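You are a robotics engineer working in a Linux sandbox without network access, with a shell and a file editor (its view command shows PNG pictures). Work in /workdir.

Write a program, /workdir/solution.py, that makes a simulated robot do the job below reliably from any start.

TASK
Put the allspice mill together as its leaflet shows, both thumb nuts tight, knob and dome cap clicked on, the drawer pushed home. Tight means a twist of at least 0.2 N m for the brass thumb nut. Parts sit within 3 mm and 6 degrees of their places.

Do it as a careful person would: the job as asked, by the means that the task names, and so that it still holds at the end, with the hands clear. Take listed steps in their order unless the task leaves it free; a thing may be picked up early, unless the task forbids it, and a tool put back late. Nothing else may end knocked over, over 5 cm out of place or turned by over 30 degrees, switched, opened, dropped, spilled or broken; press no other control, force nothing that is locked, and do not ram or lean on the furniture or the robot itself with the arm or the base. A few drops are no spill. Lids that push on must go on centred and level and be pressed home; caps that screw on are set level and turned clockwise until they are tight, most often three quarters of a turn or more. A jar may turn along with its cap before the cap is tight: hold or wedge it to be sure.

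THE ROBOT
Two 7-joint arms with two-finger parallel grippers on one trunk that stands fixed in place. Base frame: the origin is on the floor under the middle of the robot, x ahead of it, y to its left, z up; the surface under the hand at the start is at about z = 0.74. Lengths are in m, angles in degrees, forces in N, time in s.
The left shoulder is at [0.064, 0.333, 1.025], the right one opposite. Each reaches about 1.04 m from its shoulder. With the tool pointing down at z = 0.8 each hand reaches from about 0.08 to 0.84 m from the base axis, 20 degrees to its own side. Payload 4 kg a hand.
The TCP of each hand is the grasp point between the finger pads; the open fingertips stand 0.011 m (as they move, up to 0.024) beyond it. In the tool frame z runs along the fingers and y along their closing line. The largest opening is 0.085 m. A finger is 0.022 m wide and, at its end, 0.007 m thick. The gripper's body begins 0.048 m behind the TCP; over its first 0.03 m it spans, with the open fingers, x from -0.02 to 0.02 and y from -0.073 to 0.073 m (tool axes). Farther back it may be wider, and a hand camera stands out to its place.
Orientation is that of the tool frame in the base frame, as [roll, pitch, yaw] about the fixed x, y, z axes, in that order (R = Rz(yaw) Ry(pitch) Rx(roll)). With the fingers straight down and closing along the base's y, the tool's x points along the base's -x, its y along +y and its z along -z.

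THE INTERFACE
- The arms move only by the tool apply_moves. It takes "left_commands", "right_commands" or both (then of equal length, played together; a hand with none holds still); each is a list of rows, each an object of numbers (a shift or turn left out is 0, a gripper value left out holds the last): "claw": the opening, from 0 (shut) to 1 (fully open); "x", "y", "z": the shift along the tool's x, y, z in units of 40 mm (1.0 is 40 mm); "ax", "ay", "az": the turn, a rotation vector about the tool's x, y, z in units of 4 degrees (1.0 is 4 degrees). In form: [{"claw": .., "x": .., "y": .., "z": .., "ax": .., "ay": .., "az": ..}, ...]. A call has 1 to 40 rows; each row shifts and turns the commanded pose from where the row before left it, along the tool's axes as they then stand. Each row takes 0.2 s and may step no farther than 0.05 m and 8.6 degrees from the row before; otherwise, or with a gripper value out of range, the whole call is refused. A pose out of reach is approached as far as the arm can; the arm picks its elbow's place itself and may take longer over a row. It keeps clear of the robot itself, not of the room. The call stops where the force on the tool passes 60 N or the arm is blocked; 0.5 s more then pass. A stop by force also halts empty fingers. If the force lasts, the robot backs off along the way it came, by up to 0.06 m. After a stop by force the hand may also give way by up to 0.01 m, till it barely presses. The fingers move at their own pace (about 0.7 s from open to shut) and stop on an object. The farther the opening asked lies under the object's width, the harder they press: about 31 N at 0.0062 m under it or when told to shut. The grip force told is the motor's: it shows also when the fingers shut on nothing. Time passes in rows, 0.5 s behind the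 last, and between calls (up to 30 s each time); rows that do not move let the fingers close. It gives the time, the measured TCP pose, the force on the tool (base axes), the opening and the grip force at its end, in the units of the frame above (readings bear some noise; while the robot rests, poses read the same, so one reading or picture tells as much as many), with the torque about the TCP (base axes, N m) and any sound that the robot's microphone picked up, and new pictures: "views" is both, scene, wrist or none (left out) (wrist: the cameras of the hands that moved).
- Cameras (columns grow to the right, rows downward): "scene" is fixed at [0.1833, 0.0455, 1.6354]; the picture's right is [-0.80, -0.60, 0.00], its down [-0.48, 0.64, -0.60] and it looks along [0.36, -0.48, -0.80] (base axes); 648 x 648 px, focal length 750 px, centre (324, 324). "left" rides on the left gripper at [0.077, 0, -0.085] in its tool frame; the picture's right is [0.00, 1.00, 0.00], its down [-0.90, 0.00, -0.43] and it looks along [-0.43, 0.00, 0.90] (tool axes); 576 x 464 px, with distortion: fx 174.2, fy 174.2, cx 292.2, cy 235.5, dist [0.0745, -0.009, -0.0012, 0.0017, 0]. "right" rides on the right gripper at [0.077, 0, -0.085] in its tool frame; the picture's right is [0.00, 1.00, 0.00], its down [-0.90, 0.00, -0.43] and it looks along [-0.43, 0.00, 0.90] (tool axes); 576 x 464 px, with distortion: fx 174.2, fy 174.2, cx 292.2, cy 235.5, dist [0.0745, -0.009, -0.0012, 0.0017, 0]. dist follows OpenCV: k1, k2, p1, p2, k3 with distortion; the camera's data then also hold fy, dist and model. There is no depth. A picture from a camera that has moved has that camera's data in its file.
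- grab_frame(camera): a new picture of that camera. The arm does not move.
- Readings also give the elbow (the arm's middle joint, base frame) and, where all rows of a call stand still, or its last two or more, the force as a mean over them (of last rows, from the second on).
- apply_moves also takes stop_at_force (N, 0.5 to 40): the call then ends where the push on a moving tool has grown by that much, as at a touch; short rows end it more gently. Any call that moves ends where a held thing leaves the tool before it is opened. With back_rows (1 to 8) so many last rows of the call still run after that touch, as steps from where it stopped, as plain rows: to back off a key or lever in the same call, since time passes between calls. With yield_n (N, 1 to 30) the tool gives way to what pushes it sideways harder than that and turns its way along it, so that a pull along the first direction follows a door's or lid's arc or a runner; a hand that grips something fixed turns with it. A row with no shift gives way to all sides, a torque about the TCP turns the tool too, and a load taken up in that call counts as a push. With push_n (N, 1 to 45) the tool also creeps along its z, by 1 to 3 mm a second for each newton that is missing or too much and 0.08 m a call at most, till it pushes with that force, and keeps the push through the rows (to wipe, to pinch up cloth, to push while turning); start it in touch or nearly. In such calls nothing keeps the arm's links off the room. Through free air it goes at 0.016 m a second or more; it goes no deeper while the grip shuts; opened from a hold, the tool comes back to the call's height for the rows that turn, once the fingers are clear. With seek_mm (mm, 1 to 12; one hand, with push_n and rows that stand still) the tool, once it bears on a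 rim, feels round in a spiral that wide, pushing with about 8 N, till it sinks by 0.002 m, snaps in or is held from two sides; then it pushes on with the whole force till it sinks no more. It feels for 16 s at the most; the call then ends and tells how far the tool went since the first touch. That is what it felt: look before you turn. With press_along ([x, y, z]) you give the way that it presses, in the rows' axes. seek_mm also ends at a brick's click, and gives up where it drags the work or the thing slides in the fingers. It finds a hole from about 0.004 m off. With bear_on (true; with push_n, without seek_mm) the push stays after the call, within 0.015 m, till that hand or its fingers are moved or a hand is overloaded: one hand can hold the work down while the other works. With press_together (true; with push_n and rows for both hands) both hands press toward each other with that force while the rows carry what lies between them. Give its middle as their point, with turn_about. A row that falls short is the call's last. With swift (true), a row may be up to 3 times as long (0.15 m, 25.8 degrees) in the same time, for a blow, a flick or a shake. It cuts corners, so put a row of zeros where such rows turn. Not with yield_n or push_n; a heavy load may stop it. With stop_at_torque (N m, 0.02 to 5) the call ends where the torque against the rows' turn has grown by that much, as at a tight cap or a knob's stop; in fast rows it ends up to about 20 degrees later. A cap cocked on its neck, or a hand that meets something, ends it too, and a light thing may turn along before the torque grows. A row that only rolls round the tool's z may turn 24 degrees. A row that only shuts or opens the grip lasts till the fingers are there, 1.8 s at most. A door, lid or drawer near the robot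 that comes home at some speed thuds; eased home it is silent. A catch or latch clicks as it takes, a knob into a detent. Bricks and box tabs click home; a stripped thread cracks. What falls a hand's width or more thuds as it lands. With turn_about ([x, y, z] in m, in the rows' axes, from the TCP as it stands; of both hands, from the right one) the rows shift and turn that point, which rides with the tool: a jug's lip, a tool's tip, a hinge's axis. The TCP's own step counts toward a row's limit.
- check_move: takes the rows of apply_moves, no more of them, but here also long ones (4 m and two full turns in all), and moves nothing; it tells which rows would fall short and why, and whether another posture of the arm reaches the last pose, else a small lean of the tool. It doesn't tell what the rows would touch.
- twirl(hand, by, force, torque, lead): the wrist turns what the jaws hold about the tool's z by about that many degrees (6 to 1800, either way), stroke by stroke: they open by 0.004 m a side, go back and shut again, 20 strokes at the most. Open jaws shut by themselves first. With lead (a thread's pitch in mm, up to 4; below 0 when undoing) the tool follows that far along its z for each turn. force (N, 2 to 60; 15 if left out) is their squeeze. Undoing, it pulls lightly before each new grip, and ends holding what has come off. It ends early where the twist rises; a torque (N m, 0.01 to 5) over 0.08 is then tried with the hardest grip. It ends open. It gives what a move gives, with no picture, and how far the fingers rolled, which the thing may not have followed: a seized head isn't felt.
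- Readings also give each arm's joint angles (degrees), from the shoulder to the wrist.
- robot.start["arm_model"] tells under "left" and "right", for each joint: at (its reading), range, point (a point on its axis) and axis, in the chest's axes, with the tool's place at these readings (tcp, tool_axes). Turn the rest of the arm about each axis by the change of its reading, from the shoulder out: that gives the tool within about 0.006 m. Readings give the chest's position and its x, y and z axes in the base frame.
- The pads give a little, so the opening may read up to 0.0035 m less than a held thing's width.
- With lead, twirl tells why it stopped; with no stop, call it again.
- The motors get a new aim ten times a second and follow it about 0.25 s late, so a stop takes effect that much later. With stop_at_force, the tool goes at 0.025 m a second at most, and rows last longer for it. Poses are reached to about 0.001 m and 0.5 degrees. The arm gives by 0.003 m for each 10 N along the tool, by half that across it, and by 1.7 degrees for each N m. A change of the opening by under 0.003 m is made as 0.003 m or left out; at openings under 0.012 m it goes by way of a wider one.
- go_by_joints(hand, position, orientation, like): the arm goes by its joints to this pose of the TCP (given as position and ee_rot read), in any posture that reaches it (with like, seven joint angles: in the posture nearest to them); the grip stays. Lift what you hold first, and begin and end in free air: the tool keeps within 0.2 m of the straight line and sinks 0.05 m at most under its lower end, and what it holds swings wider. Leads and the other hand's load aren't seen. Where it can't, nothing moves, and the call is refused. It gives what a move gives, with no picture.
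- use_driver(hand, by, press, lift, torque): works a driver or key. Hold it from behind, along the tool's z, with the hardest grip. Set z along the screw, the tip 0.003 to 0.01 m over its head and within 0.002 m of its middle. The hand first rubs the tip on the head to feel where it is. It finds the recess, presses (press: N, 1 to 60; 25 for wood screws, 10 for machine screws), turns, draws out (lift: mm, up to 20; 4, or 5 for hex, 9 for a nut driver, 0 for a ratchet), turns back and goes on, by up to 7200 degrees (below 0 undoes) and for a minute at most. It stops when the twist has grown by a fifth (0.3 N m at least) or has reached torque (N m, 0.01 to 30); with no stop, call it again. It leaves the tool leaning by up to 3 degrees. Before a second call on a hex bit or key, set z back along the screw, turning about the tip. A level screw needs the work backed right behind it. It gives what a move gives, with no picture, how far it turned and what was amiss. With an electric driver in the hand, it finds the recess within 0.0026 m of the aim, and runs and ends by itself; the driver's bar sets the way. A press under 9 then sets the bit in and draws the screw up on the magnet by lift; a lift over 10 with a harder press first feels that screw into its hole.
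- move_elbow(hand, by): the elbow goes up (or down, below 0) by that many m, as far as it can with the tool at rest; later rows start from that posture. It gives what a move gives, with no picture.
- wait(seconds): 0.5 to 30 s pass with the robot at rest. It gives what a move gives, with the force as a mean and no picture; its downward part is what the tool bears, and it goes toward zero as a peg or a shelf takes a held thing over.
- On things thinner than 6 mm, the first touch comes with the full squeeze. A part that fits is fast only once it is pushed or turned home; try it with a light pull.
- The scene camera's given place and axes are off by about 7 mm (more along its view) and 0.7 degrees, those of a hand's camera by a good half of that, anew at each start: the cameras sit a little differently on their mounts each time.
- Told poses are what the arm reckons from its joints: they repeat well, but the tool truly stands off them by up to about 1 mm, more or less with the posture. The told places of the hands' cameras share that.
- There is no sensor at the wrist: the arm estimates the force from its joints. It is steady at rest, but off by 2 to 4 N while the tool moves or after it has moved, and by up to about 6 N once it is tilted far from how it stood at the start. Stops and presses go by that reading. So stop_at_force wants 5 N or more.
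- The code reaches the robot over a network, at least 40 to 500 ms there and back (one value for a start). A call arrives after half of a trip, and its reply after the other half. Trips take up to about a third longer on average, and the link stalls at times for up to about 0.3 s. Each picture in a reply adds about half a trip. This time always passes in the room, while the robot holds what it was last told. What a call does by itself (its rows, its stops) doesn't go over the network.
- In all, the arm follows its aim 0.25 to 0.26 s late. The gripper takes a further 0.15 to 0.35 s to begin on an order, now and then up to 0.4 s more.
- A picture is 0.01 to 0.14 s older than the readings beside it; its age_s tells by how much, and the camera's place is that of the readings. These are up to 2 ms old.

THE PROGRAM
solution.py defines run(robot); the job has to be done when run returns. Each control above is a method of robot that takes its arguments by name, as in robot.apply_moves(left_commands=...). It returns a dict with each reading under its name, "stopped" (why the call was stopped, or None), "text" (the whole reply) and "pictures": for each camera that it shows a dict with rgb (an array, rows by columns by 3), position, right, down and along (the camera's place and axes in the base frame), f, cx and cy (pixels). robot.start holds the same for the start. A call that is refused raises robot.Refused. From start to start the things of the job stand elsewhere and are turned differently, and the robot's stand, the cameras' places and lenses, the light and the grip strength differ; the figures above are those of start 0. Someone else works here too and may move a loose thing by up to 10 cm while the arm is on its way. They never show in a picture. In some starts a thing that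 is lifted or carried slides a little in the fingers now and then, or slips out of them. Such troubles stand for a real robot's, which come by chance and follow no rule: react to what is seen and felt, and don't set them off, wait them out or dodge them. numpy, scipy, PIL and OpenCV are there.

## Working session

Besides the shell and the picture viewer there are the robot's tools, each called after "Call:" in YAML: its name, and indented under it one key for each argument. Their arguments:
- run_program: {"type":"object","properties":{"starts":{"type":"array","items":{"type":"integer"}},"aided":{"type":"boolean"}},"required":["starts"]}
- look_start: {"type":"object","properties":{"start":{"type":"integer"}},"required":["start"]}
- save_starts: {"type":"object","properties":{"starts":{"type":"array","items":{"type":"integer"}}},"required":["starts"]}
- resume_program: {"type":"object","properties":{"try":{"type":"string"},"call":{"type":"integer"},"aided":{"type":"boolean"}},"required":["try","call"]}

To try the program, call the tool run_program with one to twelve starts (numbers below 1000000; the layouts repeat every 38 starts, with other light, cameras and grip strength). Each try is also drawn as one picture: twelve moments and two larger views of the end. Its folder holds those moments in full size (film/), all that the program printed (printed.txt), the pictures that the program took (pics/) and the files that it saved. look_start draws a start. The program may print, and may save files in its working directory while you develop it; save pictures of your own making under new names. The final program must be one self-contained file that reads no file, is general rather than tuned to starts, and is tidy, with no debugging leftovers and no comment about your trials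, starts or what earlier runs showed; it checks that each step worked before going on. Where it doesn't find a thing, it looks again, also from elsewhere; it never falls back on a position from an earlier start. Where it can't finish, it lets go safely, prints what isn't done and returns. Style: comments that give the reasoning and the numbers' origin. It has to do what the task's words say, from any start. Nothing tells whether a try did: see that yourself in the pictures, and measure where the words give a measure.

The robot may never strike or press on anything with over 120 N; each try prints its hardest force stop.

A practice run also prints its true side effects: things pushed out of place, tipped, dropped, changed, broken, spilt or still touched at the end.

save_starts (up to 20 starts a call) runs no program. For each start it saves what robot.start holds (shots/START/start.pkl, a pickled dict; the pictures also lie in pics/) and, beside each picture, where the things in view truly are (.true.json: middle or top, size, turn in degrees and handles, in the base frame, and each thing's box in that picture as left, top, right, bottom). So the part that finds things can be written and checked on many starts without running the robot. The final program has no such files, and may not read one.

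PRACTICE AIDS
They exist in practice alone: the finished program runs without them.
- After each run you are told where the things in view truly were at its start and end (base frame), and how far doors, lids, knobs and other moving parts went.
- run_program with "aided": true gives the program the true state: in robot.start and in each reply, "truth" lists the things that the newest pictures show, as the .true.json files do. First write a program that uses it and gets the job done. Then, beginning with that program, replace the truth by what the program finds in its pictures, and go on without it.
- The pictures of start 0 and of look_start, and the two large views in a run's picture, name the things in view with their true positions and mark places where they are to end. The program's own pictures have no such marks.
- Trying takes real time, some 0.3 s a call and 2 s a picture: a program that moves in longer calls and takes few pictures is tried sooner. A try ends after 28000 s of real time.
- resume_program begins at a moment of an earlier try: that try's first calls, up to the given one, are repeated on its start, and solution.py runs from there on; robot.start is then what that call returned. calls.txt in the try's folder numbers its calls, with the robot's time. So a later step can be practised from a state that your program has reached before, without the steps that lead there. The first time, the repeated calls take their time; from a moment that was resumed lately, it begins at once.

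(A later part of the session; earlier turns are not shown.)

```bash
cd /workdir; cat src/g_recognise.py src/h_grips.py
```

```text
# ---------------------------------------------------------------------------
# Telling the parts apart
# ---------------------------------------------------------------------------

TABLE = 740.0  # its stated height; the box's pictures give it more closely

# foot: above the table, where the part is laid out; levels: heights of its clearest edges; period: the turn after
# which it looks the same (0 if round); least: the merit under which a match is taken for something else (lower for
# parts with thin or faint edges); tints: as `tint` gives them, for brass also with the light mirrored in it.
Look = collections.namedtuple('Look', 'foot levels period least tints')
LOOKS = dict(
    box=Look(0, (67.5,), 180, 0.42, [(-0.70, 0.14, 0.05)]),
    burr=Look(0, (20,), 0, 0.38, [(-0.57, -0.01, 0.03)]),
    spindle=Look(5, (11,), 0, 0.24, [(-0.31, -0.01, 0.07)]),
    hopper=Look(0, (46,), 0, 0.42, [(-0.96, 0.38, -0.30)]),
    bridge=Look(23, (7.7,), 180, 0.55, [(-0.64, -0.17, 0.28)]),
    nut=Look(0, (13.7,), 0, 0.53, [(-0.17, 0.10, -0.58), (0.1, 0.0, -0.3), (0.3, -0.15, 0.05)]),
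    bush=Look(0, (20,), 0, 0.43, [(-0.26, 0.12, -0.53), (0.0, 0.0, -0.3)]),
    ring=Look(0, (13.7,), 0, 0.45, [(-0.81, 0.66, 0.10)]),
    crank=Look(0, (4.5, 13.7), 360, 0.34, [(-0.05, -0.09, 0.18)]),
    cap=Look(0, (13.7,), 0, 0.52, [(-1.07, -0.05, 0.13)]),
    knob=Look(0, (20,), 0, 0.55, [(-0.75, 0.16, 0.01)]),
    drawer=Look(0, (39,), 180, 0.40, [(-0.75, 0.15, -0.14)]),
)
TINT_SPREAD = np.array([0.2, 0.06, 0.12])
BORED = 'nut', 'bush', 'ring', 'crank'  # they show a dark hole from above


def hole_mark(views, name, T):
    """How much darker the middle of a part's top is than the rest; a hole gives 0.5 or more."""
    shape = SHAPES[name]
    r, z = (7, 13.7) if name == 'crank' else (0.72 * shape.radius, shape.height + 0.1)
    return contrast(views, shape, T, [(r, 0, z), (-r, 0, z), (0, r, z), (0, -r, z)], [(0, 0, z)])


def off_tint(name, outlines, T):
    """A cost, 0.4 at most, for how far a thing's colour lies from the part's."""
    if T[2, 3] > TABLE + 50:  # on the mill; the tints hold against the pale wood only
        return 0.1
    return min(0.03 * np.mean(((tint(outlines, T) - LOOKS[name].tints) / TINT_SPREAD) ** 2, axis=1).min(), 0.4)


def recognise(views, name, T, reach=3.0, hidden_by=()):
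    """Fit a part near T. Gives how surely it is that part, from its edges, colour and marks, and its pose."""
    shape, look = SHAPES[name], LOOKS[name]
    outlines = best_outlines(views, shape, T, hidden_by)
    T, merit = fit_upright(outlines, T, reach, 4 if look.period else 0)
    if not merit:
        return 0.0, T
    merit -= off_tint(name, outlines, T)
    seen_in = [o.view for o in outlines]
    if name in (*BORED, 'cap', 'knob') and (hole := hole_mark(seen_in, name, T)) is not None:
        merit -= np.clip(0.45 - hole if name in BORED else hole - 0.3, 0, 0.3)
    if name == 'drawer':  # its brass knob is yellower than what lies to either side of it
        knob = contrast(seen_in, shape, T, [(x, -45, 31.5) for x in (-3, 0, 3)], [(x, -45, 31) for x in around(20)], 1)
        merit -= np.clip(0.3 - (knob or 0), 0, 0.3)
    return merit, T


def opening_mark(views, T):
    """How much darker the middle of the box's -y wall is than its sides: over 0.1 at the opening, about 0 at the back."""
    walls, middle = ([(x, -57.8, z) for x in xs for z in (18, 26)] for xs in ((-48, -38, 38, 48), (-12, 0, 12)))
    mark = contrast(views, SHAPES['box'], T, walls, middle)
    return 0.08 if mark is None else mark


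def lug_turn(views, T):
    """The burr's pose, turned to its two small lugs: they are less yellow than the table on either side of them."""
    a, marks = np.radians(np.arange(360)), np.zeros(360)
    tops = np.array([np.c_[r * np.cos(a), r * np.sin(a), 6.2 + 0 * a] for r in (21.5, 22.8)])
    for outline in best_outlines(views, SHAPES['burr'], T, count=6):
        view = outline.view
        uv = view.project(apply(T, tops))
        yellow = (np.log(sample(view.rgb.astype(np.float32), uv) + 25) @ CHANNELS[1]).mean(axis=0)
        yellow = ndimage.uniform_filter1d(yellow, 9, mode='wrap')
        unseen = Shape(cylinder(20.7, 0, 20.5)).hides(tops[0], apply(inv(T), view.camera[:3, 3]))
        unseen = ndimage.maximum_filter1d(unseen | (sample(view.free, uv, cv2.INTER_NEAREST)[0] == 0), 29, mode='wrap')
        left, right = (np.roll(yellow, side) - yellow for side in around(14))  # a lug is 16 degrees wide
        marks += (np.minimum(left, right) + np.abs(left - right) / 4) * ~unseen / outline.scale ** 2
    return T @ flat(yaw=wrap(np.argmax(ndimage.gaussian_filter1d(marks[:180] + marks[180:], 2, mode='wrap')), 180))


def sightings(plan, name, table):
    """Places in the plan where the part may be, with their merits, the likeliest first."""
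    look, found = LOOKS[name], []
    count = 3 if name in ('box', 'hopper', 'bridge', 'drawer') else 10  # little else looks like the large parts
    for _, T in plan.candidates(SHAPES[name], table + look.foot, look.levels, look.period, count):
        found.append(recognise(plan.views, name, T))
        if name == 'drawer':  # its rim looks the same from either end
            found.append(recognise(plan.views, name, T @ flat(0, 20.5, 0, 180), 6))
    return sorted((f for f in found if f[0] >= look.least), key=lambda f: -f[0])


# The poses in which a part comes to rest on a flat top. The second is a quarter turn from upright.
UPRIGHT, LYING, UPTURNED = (pose(turn=(0, turn, 0)) for turn in (0, -90, 180))
RESTS = {name: [UPRIGHT, LYING, UPTURNED] for name in ROUND} | dict(
    burr=[UPRIGHT, LYING @ flat(yaw=90), UPTURNED],  # with its lugs to the sides
    spindle=[UPRIGHT, pose(turn=(0, -95, 0))],  # on its cone's rim and its tip
    hopper=[UPRIGHT, LYING],  # these three are alike from above and below
    ring=[UPRIGHT, LYING],
    bridge=[UPRIGHT],
    box=[UPRIGHT],
    crank=[UPRIGHT, LYING, pose(turn=(0, 184, 0)), *[pose(turn=(turn, 0, 0)) for turn in (90, -90)]],
    drawer=[flat(yaw=90), pose(turn=(-90, 0, 0)), UPTURNED, *[pose(turn=(0, turn, 0)) for turn in (90, -90)]])
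LONG = dict(spindle=80, bridge=30, crank=30, drawer=30)  # they often lie with one end on something, as steeply as this


def rough_poses(views, name, place, floor, rest, reach, steepest):
    """A part's poses in one rest near a place, one for each coarse turn and lean, with their rough scores and headings."""
    shape, long = SHAPES[name], name in LONG
    shifts = np.insert(grid(*[(reach, 2 + 2 * long)] * 2), 2, 0, axis=1)
    turns = name not in ROUND or abs(rest[2, 2]) < 0.5

    def laid(lean, yaw):
        T = flat(*place, 0, yaw) @ pose(turn=(0, lean, 0)) @ rest @ pose(-shape.middle)
        return moved(T, (floor - apply(T, shape.points)[:, 2].min()) * UP)

    for lean, yaw in itertools.product(grid((steepest * turns, 10 if long else 15))[:, 0], range(0, 360 if turns else 1, 30)):
        outlines = [o for o in best_outlines(views, shape, laid(lean, yaw), count=3) if len(o.points) >= 8]
        if outlines:
            yaws = yaw + grid((12 * turns, 6 if long else 10))[:, 0]
            scores = np.array([match(outlines, laid(lean, finer), shifts) for finer in yaws])
            i, j = np.unravel_index(scores.argmax(), scores.shape)
            yield scores[i, j], moved(laid(lean, yaws[i]), shifts[j]), yaws[i], turns, floor


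def locate(views, name, place, floors, reach, known=(), leaning=False):
    """Fit a part near a place, in any pose in which it can rest on one of the floors. Gives its merit and pose.

    All poses are tried roughly first, a long part's in pictures of half the size; the best are then fitted closely."""
    shape, long, tries, others = SHAPES[name], name in LONG, [], []
    shrunk, steepest = [view.shrunk(1 + long) for view in views], LONG.get(name, 75 * leaning)
    for floor, rest in itertools.product(floors, RESTS[name]):
        around_it = Block(*[around(10)] * 3).corners() + (*place, floor + (30 if name == 'spindle' else 14))
        open_views = [view for view in shrunk if hidden(around_it, view.camera[:3, 3], known).mean() < 0.6]
        found = sorted(rough_poses(open_views, name, place, floor, rest, reach, steepest), key=lambda f: -f[0])
        tries, others = tries + found[:1], others + found[1:]
    best = 0.0, 0.0, flat(*place, floors[0])
    for _, T, yaw, turns, floor in tries + sorted(others, key=lambda f: -f[0])[:8]:
        outlines, leans = best_outlines(views, shape, T, known, 3), long or leaning
        spread = (3, 3, 0.5 + 3 * leans, 3 * leans * turns, (2 + 4 * leans) * turns, 10 * turns)
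        search = (2, 2, 2 * leans, 0, 4 * leans * turns, 4 * turns)
        T, merit = fit(outlines, T, spread, search, flat(*apply(T, shape.middle), yaw))
        if merit:
            points = apply(T, shape.points)
            gaps = [points[:, 2] - floors[0]] + [other.distance(apply(inv(P), points)) for other, P in known]
            sunk = max(-np.min(gaps) - 1.5, 0)  # into the table or another thing, which cannot be
            merit = merit * (1 - off_tint(name, outlines, T)) - sunk / 20
            # A match counts for more the more edges it explains: an upturned nut also has all that an upright one has.
            weight = np.sqrt(np.mean([len(o.points) * o.spacing for o in outlines]))
            best = max(best, ((merit - 0.1) * weight, merit, T), key=lambda b: b[0])
    return best[1:]


def without(view, *fields):
    """The view without the edges that run the same way as those in one of these edge fields."""
    way = view.field / (norm(view.field) + 1e-3)[..., None]
    explained = np.max([np.sum(way * field, axis=2) for field in fields], axis=0)
    return view.but(field=view.field * np.clip(1 - 1.5 * explained, 0, 1)[..., None])


def without_known(view, known):
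    """The view without the edges of the known things."""
    field = np.zeros_like(view.field)
    for shape, T in known:
        uv, normals = with_normals(*Outline(view, shape, T, [k for k in known if k[1] is not T]).draw(T))
        for (u, v), value in zip(uv, doubled(normals)):
            cv2.circle(field, (round(u), round(v)), 2, value.tolist(), -1)
    return without(view, field)


def without_old(view, earlier, table, taken):
    """The view without the edges that an earlier picture from its place shows, to within a pixel.

    `taken` are the points of things that stood in the earlier picture, and have been moved since."""
    old = earlier.field.copy()
    for points in taken:
        hull = cv2.convexHull(earlier.project(points).astype(np.int32))
        cv2.polylines(cv2.fillConvexPoly(old, hull, 0), [hull], True, 0, 4)
    ground = np.insert(grid((200, 50), (200, 50)) + view.camera[:2, 3], 2, table, axis=1)
    warp = cv2.findHomography(earlier.project(ground), view.project(ground))[0]
    old = cv2.warpPerspective(old, warp, view.free.shape[::-1])
    return without(view, *[np.roll(old, shift, (0, 1)) for shift in grid((1, 1), (1, 1))])


def new_things(views, region, z, radius, count):
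    """The places in a region at which most of the views' edges fall together on the plane z, within this radius."""
    plan = Plan([view.but(rgb=norm(view.field) ** 2) for view in views], region)
    edges, total = 0, 0.01
    for strength, weight in plan.layers(z):
        edges, total = edges + strength * weight, total + weight
    edges = cv2.GaussianBlur(edges / total, None, 0.7 * radius / CELL)
    j, i = np.nonzero((edges == ndimage.maximum_filter(edges, int(radius) + 1)) & (edges > 0.1 * edges.max()))
    return [plan.origin + CELL * np.array([i[k], j[k]]) for k in np.argsort(-edges[j, i])[:count]]


def stereo_points(a, b, table, known):
    """Points above the table, from two views that were taken side by side at the same height.

    Laid on the table's plane, the two pictures differ only by a shift along the line between the cameras,
    and the shift grows with a point's height."""
    eye, other = a.camera[:3, 3], b.camera[:3, 3]
    frame = flat(eye[0], eye[1], table, np.degrees(np.arctan2(*(other - eye)[1::-1])))
    xs, ys = np.meshgrid(np.arange(-560, 480, CELL), np.arange(-480, 480, CELL))
    ground = apply(frame, np.dstack([xs, ys, 0 * xs]))
    pictures, free = [], []
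    for view in (a, b):
        uv = view.project(ground)
        pictures.append(np.uint8(np.log(sample(view.rgb, uv) + 25.0) * 100 - 320))
        mask = view.free.copy()
        for points in known:  # with 4 pixels around them
            hull = cv2.convexHull(view.project(points).astype(np.int32))
            cv2.polylines(cv2.fillConvexPoly(mask, hull, 0), [hull], True, 0, 9)
        free.append(sample(mask, uv, cv2.INTER_NEAREST) * (apply(inv(view.camera), ground)[..., 2] > 100))
    # 92 cells of shift are a height of about 220 mm.
    matcher = cv2.StereoSGBM_create(-4, 96, 5, P1=300, P2=2400, disp12MaxDiff=1, preFilterCap=31,
                                    uniquenessRatio=15, speckleWindowSize=60, speckleRange=2)
    shift = matcher.compute(*pictures) / 16
    sharp = np.abs(cv2.Scharr(pictures[0], cv2.CV_32F, 1, 0, scale=1 / 32)).max(axis=2) > 4  # more than wood grain
    j, i = np.nonzero((shift > 1) & sharp & (free[0] > 0))
    both = free[1][j, (i - shift[j, i]).astype(int)] > 0
    ground, shift = ground[j[both], i[both]], shift[j[both], i[both]] * CELL
    return ground + (shift / (shift + norm(other - eye)))[:, None] * (eye - ground)


def relief(views, table, known=()):
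    """The tops of all that stands on the table, one point for each 5 mm square; `known` are things to leave out."""
    clouds = [stereo_points(a, b, table, known) for a, b in zip(views, views[1:]) if 60 < apart(a.camera, b.camera) < 130]
    low, high = np.array([*BENCH, (table + 8, table + 240)]).T + [(50, -50, 0), (50, 150, 0)]
    votes = np.zeros(np.int32((high - low) / 5) + 1, np.uint8)
    for points in clouds:
        votes[tuple(np.int32((points[((points > low) & (points < high)).all(axis=1)] - low) / 5).T)] += 1
    # A mismatch is a small patch, or is seen in one pair only: keep the larger ones in which several pairs agree.
    patches, count = ndimage.label(votes, np.ones((3, 3, 3)))
    size, agreed = (np.bincount(patches[votes > n], minlength=count + 1) for n in (0, 1))
    real = (size >= 40) & (agreed >= 3)
    tops = (real[patches] * (np.arange(votes.shape[2]) + 1)).max(axis=2)
    i, j = np.nonzero(tops)
    return low + 5 * np.c_[i + 0.5, j + 0.5, tops[i, j] - 0.5]


# ---------------------------------------------------------------------------
# Choosing how to hold a part
# ---------------------------------------------------------------------------

# width: between the pads; tip: the fingertips' height above the part's foot; floor: the least height of their
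# corners, to clear what the part is set into; closing: the tool's yaw on the part (None: any); at: where on it.
Grip = collections.namedtuple('Grip', 'width tip floor closing at tilts',
                              defaults=(1.5, None, (0, 0), (0, -10, 10, -20, 20, -30, 30, -40)))
GRIPS = dict(
    box=Grip(48, 66.5, tilts=(0,)),  # by its collar, which is so low that the fingertips must rest on the top
    burr=Grip(40, 9, 8.5, 0),  # between the lugs, above the collar
    spindle=Grip(8, 70),
    hopper=Grip(56.5, 40),  # so high that the palm stays clear of the spindle's top
    bridge=Grip(24, 1.5, 1.5, 0),
    nut=Grip(26, 3),
    bush=Grip(19, 9.5, 9.5),
    ring=Grip(34, 2),
    crank=Grip(20, 2, 1.5, 0),  # by its hub
    cap=Grip(17.5, 4),
    knob=Grip(25, 9),
    drawer=Grip(51.6, 20, 1.5, 90, (0, -4)),  # by its sides, near its centre of weight
)
OTHER_GRIPS = dict(  # for a part that has something right beside it
    burr=[Grip(40, 9, 8.5)],  # with a finger above a lug
    bridge=[Grip(24, 1.5, 1.5, 0, (x, 0)) for x in (-28, 28, -50, 50)],
    crank=[Grip(20, 6.5, 6.5, 90), Grip(15, 1, 1, 0, (36, 0))])  # with a finger above its arm; by its arm
GAP = 6.5  # between each open finger and the part
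HOVER = 55  # above a grip: the open fingers then clear the tallest loose part, and the camera sees it from near
WRIST = (Block((40, 100), around(20), (-115, -76)),  # the camera, the housing above it, a plug and the wrist itself
         Block((30, 80), around(46), (-175, -125)), Block((-53, 0), around(20), (-135, -85)),
         Lathe(*[(45, z) for z in range(-340, -69, 30)]))


class Part:
    def __init__(self, name, T):
        self.name, self.shape, self.grip = name, SHAPES[name], GRIPS[name]
        self.T = self.home = T  # where it is, and where it was taken from
        self.lost = False
        self.width = self.grip.width  # the opening at which it was last gripped
        self.misses = []  # tool poses in which it couldn't be gripped
        self.empty = []  # its supposed poses when the fingers shut on nothing
        self.turned, self.clicked = 0.0, False  # how far the fingers have screwed it on; whether it has snapped on
        self.rims = np.vstack([s.edges(np.array([1e4, 0, 1e4]), 4.0)[:, :3] for s in self.shape.solids] + [self.shape.points])

    @property
    def points(self):
        return apply(self.T, self.rims)

    @property
    def rest(self):
        """Which of its resting poses it is in; 0 is upright."""
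        if self.name == 'spindle':  # it only stands in a hole
            return int(lean_of(self.T) > 4)
        if self.name in ROUND:
            return round(lean_of(self.T) / 90)
        return int(np.argmax([rest[2, :3] @ self.T[2, :3] for rest in RESTS[self.name]]))

    @property
    def room(self):
        """How much wider than the part the fingers come down. After every other miss they try with less."""
        return 6 if len(self.misses) % 2 else 2 * GAP

    def miss_cost(self, tool):
        return 3 * sum(apart(tool, miss) < 15 and norm(turn_of(inv(miss) @ tool)) < 25 for miss in self.misses)


def grip_pose(grip, yaw, tilt):
    """The tool's pose in the frame of a part that it holds."""
    # A tilted finger touches the part near its lower corner, which must stay above the floor.
    touch = (5 * np.sign(tilt), 0, fingertip(grip.width))
    height = max(grip.tip, grip.floor + 6 * abs(np.sin(np.radians(tilt))))
    return tool_pose((*grip.at, height), yaw, tilt) @ pose(np.negative(touch))


@functools.cache
def hand_points(width):
    return np.vstack([s.corners() for s in (*gripper_blocks(width), *WRIST)]
                     + [s.edges(None, 25)[:, :3] for s in (gripper_blocks(width)[0], *WRIST[:3])])


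def crowding(T, width, points, lifts=(*range(0, 50, 7), 65, 80)):
    """A cost for how near the hand comes to these points when it is lowered to T; under 1 is comfortable."""
    points = points[norm(points[:, :2] - T[:2, 3] + 150 * T[:2, 2]) < 130 + 200 * norm(T[:2, 2])]
    if not len(points):
        return 0.0
    local = apply(inv(T), np.vstack([points - lift * UP for lift in lifts]))
    gaps = np.array([solid.distance(local).min() for solid in (*gripper_blocks(width), *WRIST)])
    return float(np.sum(np.clip(1 - gaps / 12, 0, None) ** 2 / 4 + 4 * np.clip(-gaps, 0, None)))


# Where a fallen part is pinched: on the middle of its widest band; the spindle on its shaft, the crank on its hub.
PINCHES = dict(burr=(0, 0, 12), spindle=(0, 0, 68), hopper=(0, 0, 23), nut=(0, 0, 9), bush=(0, 0, 13.5), ring=(0, 0, 7),
               cap=(0, 0, 7), knob=(0, 0, 17), crank=(0, 0, 6.8), drawer=(0, 10, 19.5))
STEEPEST = -55, 35  # tilts at which the plug behind the gripper and the camera still clear the table


def fallen_grips(part, turning):
    """Ways to grip a fallen part: the opening, the tool's yaw, and the tilt that turns the part a quarter toward upright.

    The pads close level and square to the side that is to come up. A round part that is only to be carried
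    can also be taken by its ends, as it has to be when it has rolled against something."""
    upright, quarter = (rest[2, :3] for rest in RESTS[part.name][:2])
    side = upright if part.rest == 1 else quarter
    width = dict(crank=13.6, drawer=39)[part.name] if part.rest > 2 else GRIPS[part.name].width
    for spin in range(0, 360, 30) if part.name in ROUND and part.rest == 2 else [0]:
        x, y, z = (part.T @ flat(yaw=spin))[:3, :3] @ side
        heading, lean = np.degrees(np.arctan2(y, x)), np.degrees(np.arccos(z)) * turning
        yield from ((width, heading, lean), (width, heading + 180, -lean))
        if not turning and part.rest == 1 and part.name in ROUND and part.name != 'spindle':
            yield from ((part.shape.height, heading + turn, 0) for turn in around(90))


def pinch_pose(part, along, width, yaw, tilt, then):
    """The tool's pose on a fallen part: as deep as the fingertips' corners allow, at this tilt and at the one to come."""
    middle = tool_pose(apply(part.T, PINCHES[part.name] + along * UP), yaw, tilt)
    offsets = grid((8, 2), (4, 1)) + (0, 5)  # of the fingertip from the pinch: along the tool's x and z
    corners = []
    for angle in (tilt, then):
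        lowest = apply(tool_pose((0, 0, 0), yaw, angle) @ inv(middle), part.points)[:, 2].min()
        sin, cos = np.sin(np.radians(angle)), np.cos(np.radians(angle))
        corners.append(-lowest - offsets @ (sin, cos) - 9.5 * abs(sin))  # half a finger's width, less its rounding
    cost = 5 * np.maximum(0.5 - corners[0], 0) + np.maximum(-corners[1], 0) / 2 + np.abs(offsets[:, 0]) / 10 - offsets[:, 1] / 4
    x, z = offsets[cost.argmin()]
    return middle @ pose((x, 0, z - fingertip(width)))
```

```bash
cd /workdir; cat src/i_bench.py
```

```text
# ---------------------------------------------------------------------------
# What stands where, and moving about above it
# ---------------------------------------------------------------------------

LOOKOUT = 250  # above the table: the camera sees half of the bench, and the fingers clear the mill and the signs
ALOFT = 330  # above the table: even a hand that sinks by 50 mm clears the leaflet, which is 265 mm tall


class Bench:
    def __init__(self, hand):
        self.hand = hand
        self.table, self.stand, self.clutter = TABLE, None, np.zeros((0, 3))
        self.box, self.placed, self.loose = None, [], []
        self.held, self.hold = None, None  # the part in the hand, and its pose in the tool's frame
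        self.sweeps = self.surveys = 0
        self.first_views = self.laid_out = None  # the pictures of the first sweep, and the parts as they stood then

    @property
    def parts(self):
        return [p for p in (self.box, *self.placed, *self.loose) if p and not p.lost]

    def shapes(self, *without):
        return [(p.shape, p.T) for p in self.parts if p not in without] + [(STAND, self.stand)] * (self.stand is not None)

    def obstacles(self, *without):
        return np.vstack([self.clutter] + [p.points for p in self.parts if p not in without])

    def headroom(self, poses):
        """How high the hand, with what it holds, is above whatever lies within 20 mm of it, at each of the poses."""
        def squares(points):
            return tuple(np.clip(np.int32((points[:, :2] + (500, 1400)) / 5), 0, 399).T)

        points, tops = self.obstacles(self.held), np.full((400, 400), self.table + 10)  # stereo misses lower things
        np.maximum.at(tops, squares(points), points[:, 2])
        tops = ndimage.maximum_filter(tops, 9)
        own = np.vstack([hand_points(0), hand_points(OPEN)] if self.held is None else
                        [hand_points(self.held.width), apply(self.hold, self.held.rims)])
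        return np.array([np.min(points[:, 2] - tops[squares(points)]) for points in (apply(T, own) for T in poses)])

    def route(self, goal, pace, margin):
        """The corners of a way to the goal: up, across with this margin above all that stands there, and down."""
        hand = self.hand
        if apart(hand.T, goal) < 12 and abs(hand.yaw_at(goal) - hand.yaw) < 10:
            return [goal]
        way = hand.way_to(goal, pace)
        heights = np.array([T[2, 3] for T in way])
        if self.held:
            heights[1:-1] = heights.min()
        for _ in range(3):  # a pose that is raised may have to come nearer, and so pass over other things
            way = [hand.within_reach(moved(T, (z - T[2, 3]) * UP)) for T, z in zip(way, heights)]
            needed = np.maximum(heights, ndimage.maximum_filter1d(heights + margin - self.headroom(way), 3))
            heights = np.minimum(np.maximum.accumulate(needed), np.maximum.accumulate(needed[::-1])[::-1])
        way = [moved(T, (z - T[2, 3]) * UP) for T, z in zip(way, heights)]
        return [way[0], *way, way[-1], goal]

    def travel(self, goal, width=None, look=True):
        """Go to the goal, if need be by way of a better posture. A part is carried low and at half pace."""
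        hand = self.hand
        pace, margin = (25, 15) if self.held else (45, 30)
        for again in (False, True):
            arrived = hand.through(self.route(goal, pace, margin), pace, width=width, look=look)
            self.check_hold()
            if again or not (hand.flipped or hand.stopped == 'out of reach'):
                break
            hand.unwind(self.table + ALOFT)
        if not arrived:
            raise Trouble(f'the arm stopped on its way ({hand.stopped})')

    def check_hold(self):
        """The pads give by up to 3.5 mm; a narrower opening means that the part is gone.

        The upright spindle may also have slid down until the pads are on its top, which is under 6 mm thick."""
        part, hand = self.held, self.hand
        if not part:
            return
        least = 6.5 if part.name == 'spindle' and not part.rest else part.width - 5
        if hand.width < least or 'left the tool' in str(hand.stopped):
            self.held, part.T, part.lost = None, hand.T @ self.hold, True
            hand.grip(part.width + GAP)
            raise Trouble(f'the {part.name} slipped out of the fingers')

    def cleared(self, T):
        """About this pose: higher or nearer, if things or the arm's reach ask for it."""
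        for _ in range(3):
            T = self.hand.within_reach(moved(T, max(15 - self.headroom([T])[0], 0) * UP))
        return T

    def look_from(self, T):
        self.travel(self.cleared(T), None if self.held else OPEN)
        return self.hand.view()

    def look_round(self, place, height, backs=(10, 50, -25, -60)):
        """Three pictures of a place, with the camera to three sides of it.

        The hand stands back by the first of `backs`, unless another lets it come lower or see past the mill."""
        middle, around_it = self.hand.middle_yaw(pose(place)), place + Block(*[around(10)] * 3).corners()

        def stand(turn):
            poses = [self.cleared(tool_pose(place + height * UP, middle + turn) @ flat(back)) for back in backs]
            costs = [T[2, 3] + 200 * hidden(around_it, (T @ TOLD_MOUNT)[:3, 3], self.shapes()).mean() for T in poses]
            return poses[np.argmin(costs + np.abs(np.subtract(backs, backs[0])) / 2)]

        return [self.look_from(stand(turn)) for turn in ((-100, 0, 100) if self.hand.yaw < middle else (100, 0, -100))]

    def sweep(self, yaw=90):
        """Pictures of the whole bench, about 90 mm apart: along a near line, and back along an arc at full reach.

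        A last line leads past the next kit's sign, whose top can't be seen from the first, nor edge-on from the arc."""
        height, stops, self.sweeps = TABLE + LOOKOUT, [], self.sweeps + 1
        if self.sweeps > 16:
            raise RuntimeError('looking for the parts again and again has led nowhere')
        for y in np.linspace(-90, -720, 8):
            stops.append(tool_pose((420, y, height), yaw))
        for bearing in np.linspace(-30, 26, 8):
            stops.append(tool_pose(apply(flat(*self.hand.shoulder[:2], height, bearing), (655, 0, 0)), yaw + bearing))
        for y in np.linspace(-130, 140, 4):
            stops.append(tool_pose((570, y, height), yaw))
        return [self.look_from(T) for T in stops]

    def survey(self):
        """Find the box, the loose parts and whatever else stands about.

        Every other time the camera is on the hand's other side, so that it sees what was hidden before."""
        views = self.sweep(270 if self.surveys % 2 else 90)
        self.surveys += 1
        self.first_views = self.first_views or list(views)
        if not self.box:
            self.use_mount(mount_of(finger_sight(views)[1]), views)
        self.clutter = relief(views, self.table)
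        if self.placed:
            self.find_mill(views)
        else:
            self.find_box(views)
        plan, self.loose = Plan(views), [part for part in self.loose if not part.lost]
        found = [(merit, name, T) for name in LOOKS if self.lacks(name) for merit, T in sightings(plan, name, self.table)]
        known = len(self.loose)
        for _, name, T in sorted(found, key=lambda f: -f[0]):  # where two parts claim a thing, the surer one gets it
            if self.lacks(name) and self.is_free(T):
                self.loose.append(Part(name, lug_turn(views, T) if name == 'burr' else T))
        self.clutter = relief(views, self.table, [p.points for p in self.parts])
        self.find_stand()
        if self.laid_out is None:
            self.laid_out = [copy.copy(p) for p in self.parts]
        else:  # from afar, a part that has fallen on its head looks upright
            for part in self.loose[known:]:
                part.lost = not self.examine(part, part.T)

    def find_stand(self):
        """Stereo misses much of the stand, so the two parts on it have to tell where it is."""
        bridge, spindle = (next((p for p in self.loose if p.name == name), None) for name in ('bridge', 'spindle'))
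        if self.stand is None and bridge and spindle:
            self.stand = max(bridge.T, bridge.T @ flat(yaw=180), key=lambda T: (inv(T) @ spindle.T)[1, 3])
        if self.stand is not None:
            board = STAND.solids[0]
            top = np.insert(grid((board.half[0], 6), (board.half[1], 5)), 2, board.half[2], axis=1) + board.middle
            self.clutter = np.vstack([self.clutter, apply(self.stand, top)])

    def lacks(self, name):
        return sum(p.name == name for p in self.parts) < 1 + (name == 'nut')

    def find_box(self, views):
        """Find the bare box, and measure the camera's mount on it. Adds three near pictures to the views."""
        boxes = sightings(Plan(views), 'box', self.table)
        if not boxes:
            raise Trouble("the mill's box wasn't found")
        B = boxes[0][1]
        close = self.look_round(B[:3, 3], 185, (10,))
        B = fit_upright(best_outlines(close, SHAPES['box'], B), B, 5, 2)[0]
        B = max(B, B @ flat(yaw=180), key=lambda T: opening_mark(views + close, T))
        mount, B = calibrate(views + close, close + [o.view for o in best_outlines(views, SHAPES['box'], B)], B)
        views += close
        self.use_mount(mount, views)
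        self.table, self.box = B[2, 3], Part('box', B)

    def find_mill(self, views):
        """Find the box with the parts on it: where it was, unless it matches clearly better elsewhere."""
        def fitted(B, bonus=0.0):
            on_it = [(p.shape, B @ inv(self.box.T) @ p.T) for p in self.placed]
            B, merit = fit_upright(best_outlines(views, SHAPES['box'], B, on_it), B, 5, 4)
            return merit + bonus, B

        others = [max(T, T @ flat(yaw=180), key=lambda B: opening_mark(views, B))
                  for _, T in Plan(views).candidates(SHAPES['box'], self.table, LOOKS['box'].levels, 180, 3)]
        self.shift_mill(max(fitted(self.box.T, 0.1), *map(fitted, others), key=lambda m: m[0])[1])

    def shift_mill(self, B):
        change = B @ inv(self.box.T)
        for part in (self.box, *self.placed):
            part.T = change @ part.T

    def use_mount(self, mount, views):
        self.hand.mount = mount
        for view in (*views, *self.first_views):
            view.mount = mount

    def is_free(self, T):
        """Whether no known part takes up this place."""
        return all(p.shape.distance(apply(inv(p.T), T[:3, 3] + 3 * UP)) > 3 and apart(p.T, T) > 12 for p in self.parts)

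    def spot(self, part, view):
        """Measure a part's place in a near picture; tells whether it is still there."""
        merit, T = recognise([view], part.name, part.T, 9)
        if merit < LOOKS[part.name].least:
            return False
        T = recognise([view], part.name, T, 1)[1]
        part.T = part.home = lug_turn([view], T) if part.name == 'burr' else T
        return True

    def floors(self, place, reach):
        """The heights on which something may lie that is within reach of a place: the table, the stand, the mill."""
        tops = [(self.stand, STAND.solids[0]), (self.box.T, SHAPES['box'].solids[2])]
        tops += [(p.T, Block(around(66), around(26), (0, p.shape.height))) for p in self.placed if p.name == 'bridge']
        return [self.table] + [T[2, 3] + top.spans[2][1] for T, top in tops if T is not None
                               and Block(*top.spans[:2], around(1e4)).distance(apply(inv(T), (*place, 0))) < reach]

    def examine(self, part, T):
        """Look from three sides at a part that lies at about T, and find how it lies. Tells whether it is there."""
        place, known, long = apply(T, part.shape.middle), self.shapes(part), part.name in LONG
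        views = self.look_round(place, norm(part.rims - part.shape.middle).max() + 40)
        views, reach, least = [without_known(view, known) for view in views], 16 + 8 * long, LOOKS[part.name].least
        floors, foot = self.floors(place[:2], 10 + 50 * long), apply(T, part.rims)[:, 2].min()
        if foot > self.table + 50 and np.abs(np.subtract(floors, foot)).min() > 3:  # in its seat
            floors.append(foot)
            if part.name == 'spindle' and lean_of(T) < 4:  # from afar it doesn't show on the box's grain
                reach = 56

        def find(middle, reach):
            level = locate(views, part.name, middle, floors, reach, known)
            if long or level[0] > least:
                return level
            leaning = locate(views, part.name, middle, floors, reach, known, leaning=True)  # on the edge of something
            return leaning if leaning[0] > level[0] + 0.05 else level

        merit, T = find(place[:2], reach)
        found = apply(T, part.shape.middle)[:2]
        if np.abs(found - place[:2]).max() > reach - 4:  # at the edge of the search, a wrong pose may match best
            merit, T = max((merit, T), find(found, min(reach, 24)), key=lambda f: f[0])
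        rivals = [p for p in self.parts if p is not part and (p in self.loose or p.name == part.name)]
        if merit < min(max(0.65 * least, 0.29), least):
            return False
        if any(p.shape.distance(apply(inv(p.T) @ T, part.shape.middle)) < 0 for p in rivals):  # that part is what was seen
            return False
        if sum(apart(T, empty) < 30 for empty in part.empty) > 1:  # something there only looks like it
            return False
        if lean_of(T) < 5:
            T = flat(*T[:3, 3], yaw_of(T))
            T = lug_turn(views, T) if part.name == 'burr' else T
        part.T = part.home = T
        return True

    def leads(self, part):
        """Poses in which a lost part may lie, the likeliest first: among the things that weren't there at the first sweep."""
        known = self.shapes()
        taken = [old.points for old in self.laid_out if all(apart(old.T, p.T) > 1.5 for p in self.parts)]
        views = [without_known(without_old(view, first, self.table, taken), known)
                 for view, first in zip(self.sweep(), self.first_views)]
        size = max(part.shape.radius, part.shape.height / 2) * (0.6 if part.name in LONG else 1)
        places, middle = new_things(views, BENCH, self.table + 12, size, 5), self.box.T[:2, 3]
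        for floor in self.floors(middle, 0)[1:]:
            places += new_things(views, np.add.outer(middle, around(90)), floor + 12, size, 2)
        found = [locate(views, part.name, place, self.floors(place, size + 20), size / 2 + 8, known) for place in places]
        return [T for _, T in sorted(found, key=lambda f: -f[0])]

    def search(self, part, goal):
        """Find a part that has fallen or been moved. If it fell near its goal, that is the first place to look."""
        if part is self.box:
            raise Astray("the box isn't where it was")
        near = apart(part.T, goal) < 60
        if not (near and self.examine(part, goal)):
            if not any(self.examine(part, T) for T in self.leads(part) + [goal] * (not near)):
                raise Astray(f"the {part.name} isn't to be found")
        part.lost = False

    def open_places(self, part, keep_off=()):
        """Places among the laid-out parts, well within reach, where a part can be set down: the openest and nearest first."""
        points = np.vstack([self.obstacles(part), *keep_off])[:, :2]
        area = cv2.convexHull(np.float32([p.T[:2, 3] for p in self.laid_out]))
        places = [p for p in part.T[:2, 3] + grid((600, 25), (600, 25))
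                  if cv2.pointPolygonTest(area, p.tolist(), True) > -40
                  and self.hand.spare(tool_pose((*p, self.table + 100), 0)) > 40]
        return sorted(places, key=lambda p: norm(p - part.T[:2, 3]) / 20 - min(norm(points - p).min(), part.shape.radius + 60))
```

```bash
cd /workdir; sed -n '1,58p;130,250p' src/j_handling.py
```

```text
# ---------------------------------------------------------------------------
# Handling parts
# ---------------------------------------------------------------------------

class Handling(Bench):
    def choose_grip(self, part, goals, cost_at_goal):
        """The tool's pose on the part that suits best, both where it lies and at one of the goals, and its width there."""
        best, known = (np.inf, None, None), {}
        points = np.vstack([self.obstacles(part), part.points[part.rims[:, 2] > part.grip.tip + 40]])
        for extra, grip in enumerate((part.grip, *OTHER_GRIPS.get(part.name, ()))):
            yaws = range(0, 360, 15) if grip.closing is None else (grip.closing, grip.closing + 180)
            for tilt, yaw in itertools.product(grip.tilts, yaws):
                if (cost := extra + abs(tilt) / 10) > best[0]:
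                    break
                G = grip_pose(grip, yaw, tilt)
                cost += self.pick_cost(part, part.T @ G, grip.width, points)
                keys = [(grip.at, tilt, round(yaw_of(inv(goals[0]) @ goal) + yaw) % 360) for goal in goals]
                known.update({key: cost_at_goal(goal @ G) for key, goal in zip(keys, goals) if key not in known})
                best = min(best, (cost + min(known[key] for key in keys), G, grip.width), key=lambda b: b[0])
        return best[1:]

    def pick_cost(self, part, tool, width, points):
        return self.hand.strain(tool, HOVER) + crowding(tool, width + part.room, points) + part.miss_cost(tool)

    def take(self, part, goals, cost_at_goal):
        """Look at the part from just above, until it is where it was thought to be; then grip it."""
        for _ in range(8):
            if part.lost:
                self.search(part, goals[0])
            if part.rest and part.name == 'spindle':  # it can't stand on the table, so it stays in the tilted hand
                return self.take_fallen(part, [goals[0][:3, 3]], cost_at_goal)
            if part.rest:
                self.lay_down(self.take_fallen(part, *self.open_floor(part)))
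                continue
            (G, width), thought = self.choose_grip(part, goals, cost_at_goal), part.T
            above = moved(part.T @ G, HOVER * UP)
            self.travel(above, width + part.room)
            spotted = self.spot(part, self.hand.view())
            # At the mill or on it, one picture may not tell the part from what is around it.
            part.lost = not spotted and (part is self.box or not self.examine(part, part.T))
            change = inv(thought) @ part.T
            if not part.lost and norm(change[:3, 3]) < 5 and norm(turn_of(change)) < 10:
                if not spotted:
                    self.travel(above, width + part.room, look=False)
                return self.grasp(part, G, width)
        raise Trouble(f"the {part.name} couldn't be made out")

    def grasp(self, part, G, width):
        """From above the part, go down to the pose G on it, where it is so wide, and grip it."""
        hand, goal = self.hand, part.T @ G
        if self.lower(moved(goal, 15 * UP)):
            self.lower(goal)
        if norm((hand.T - goal)[:3, 3]) < 2.5:
            hand.grip(width - 10)  # 6 mm under the width gives the full squeeze
            if hand.width < width - 4.5:
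                part.empty.append(part.T)
                cost, *plan = self.plan_turn(part, places, cost_at_goal)
        if cost == np.inf:
            raise Trouble(f"the {part.name} can't be set upright")
        return self.grip_fallen(part, *plan)

    def open_floor(self, part):
        """A few open places on the table, well apart, and the cost of a tool pose there."""
        places, points = [], self.obstacles(part)
        for place in self.open_places(part):
            if len(places) < 6 and all(norm(place - other[:2]) > 60 for other in places):
                places.append(np.r_[place, self.table])
        return places, lambda tool: self.hand.strain(tool, HOVER) + crowding(tool, part.grip.width + 2 * GAP, points)

    def grip_fallen(self, part, width, tool, goal):
        self.travel(moved(tool, HOVER * UP), width + part.room, look=False)
        self.grasp(part, inv(part.T) @ tool, width)
        return goal

    def lay_down(self, tool):
        """Lower the held part with the tool at about this pose until it touches, let it settle, and see how it lies."""
        part = self.held
        self.travel(moved(tool, 25 * UP), look=False)
        self.lower(moved(tool, -3 * UP))
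        part.T = self.hand.T @ self.hold
        self.let_go(part.width)
        if not self.examine(part, part.T):
            part.lost = True
            raise Trouble(f'the {part.name} rolled away')

    def lower(self, goal, force=6, way=-UP):
        """Line up with the goal, then go to it gently along `way`. Tells whether nothing was met.

        The estimated force drifts, so a stop only counts if the hand gets no farther on a second try."""
        hand = self.hand
        for attempt in range(4):
            left = (goal - hand.T)[:3, 3] @ way
            start = moved(goal, -max(left - 1, 0) * way) if attempt == 0 else hand.T
            poses = between(hand.T, start, 4) + between(start, moved(start, ((goal - start)[:3, 3] @ way) * way), 4)
            arrived = hand.follow(poses, stop_at_force=force)
            self.check_hold()
            if arrived:
                return True
            if hand.stopped == 'out of reach':
                raise Trouble("the arm doesn't reach")
            if not 1.5 < (goal - hand.T)[:3, 3] @ way < left - 1.5:
                break
        return False

    def sink(self, seat, rims, slack, seek=3, way=-UP):
        """Bring the held part to within `slack` of the seat, feeling for the hole wherever it bears on a rim."""
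        hand, goal = self.hand, seat @ inv(self.hold)

        def left():
            return (goal - hand.T)[:3, 3] @ way

        hand.go(moved(goal, -min(rims[0] + 12, left()) * way))
        # Halts just before each rim show how far the arm has strayed, which the next leg takes out.
        for before_seat in (*np.add(rims, 3), -1.5):
            if before_seat < left() - 1 and not self.lower(moved(goal, -before_seat * way), way=way):
                break
        for _ in range(3):
            if (before := left()) <= slack or not seek:
                break
            hand.stay(3, push_n=9, seek_mm=seek, press_along=(way @ hand.T[:3, :3]).tolist())
            self.check_hold()
            if left() > before - 1:
                break
        return left() <= slack

    def rise(self, by, **options):
        top = moved(self.hand.T, by * UP)
        return self.hand.through(between(self.hand.T, top, 30), **options)

    def let_go(self, width, rise=HOVER):
        self.held = None
        self.hand.grip(width + 2 * GAP)
        self.rise(rise, look=True)

    def fit_hold(self, views):
        """The held part's pose as it was gripped, its best pose if it slid, and how much better that one matches.

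        Between flat pads it can only slide along them and turn about the line of the squeeze."""
        part, pads = self.held, flat(z=fingertip(self.held.width) - 5)
        fingers = [(Shape(*gripper_blocks(part.width)), flat())]

        def outlines(T):
            return [Outline(view.but(tool=flat(), field=view.field), part.shape, T, fingers, held=True) for view in views]

        kept, match = fit(outlines(self.first_hold), self.first_hold, (0.5, 0.2, 0.15, 0.2, 0.5, 0), frame=pads)
        lower = moved(self.first_hold, -4 * self.hand.T[2, :3])  # it slides down rather than up
        slid = fit(outlines(lower), lower, (1, 0.2, 5, 0.2, 5, 0), (3, 0, 7, 0, 12, 0), pads)[0]
        slid, other = fit(outlines(slid), slid, (1, 0.2, 3, 0.2, 3, 0), frame=pads)
        return kept, slid, other - match

    def measure_hold(self, view):
        """See how the part sits in the hand. What lies behind it can mimic a slide, so a slide has to show twice."""
        hand = self.hand
        kept, slid, gain = self.fit_hold([view])
        if gain > 0.05:
            here = hand.T
            kept, slid, gain = self.fit_hold([view, self.look_from(moved(here, (-30, 0, 25)))])
            self.travel(here, look=False)
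        self.hold = slid if gain > 0.07 else kept

    def put_back(self, place=None):
        """Set the held part down: at this place or in the open; the spindle and a fallen part where they were taken from."""
        part = self.held
        if part.rest:
            return self.lay_down(part.home @ inv(self.hold))
        if part.name != 'spindle':
            part.home = flat(*(self.open_places(part)[0] if place is None else place), self.table, yaw_of(part.T))
        turns = range(0, 360, 30) if part.name in ROUND else [0]
        home = min((part.home @ flat(yaw=yaw) for yaw in turns), key=lambda T: self.hand.strain(T @ inv(self.hold)))
        self.travel(moved(home @ inv(self.hold), HOVER * UP))
        self.measure_hold(self.hand.view())
        self.sink(home, (7,), 3, seek=3 * (part.name == 'spindle'))  # its pin has to find the stand's hole
        part.T = home
        self.let_go(part.width)
```

```bash
cd /workdir; cmp solution.py tmp/sol_039.py && echo same
```

```text
same
```

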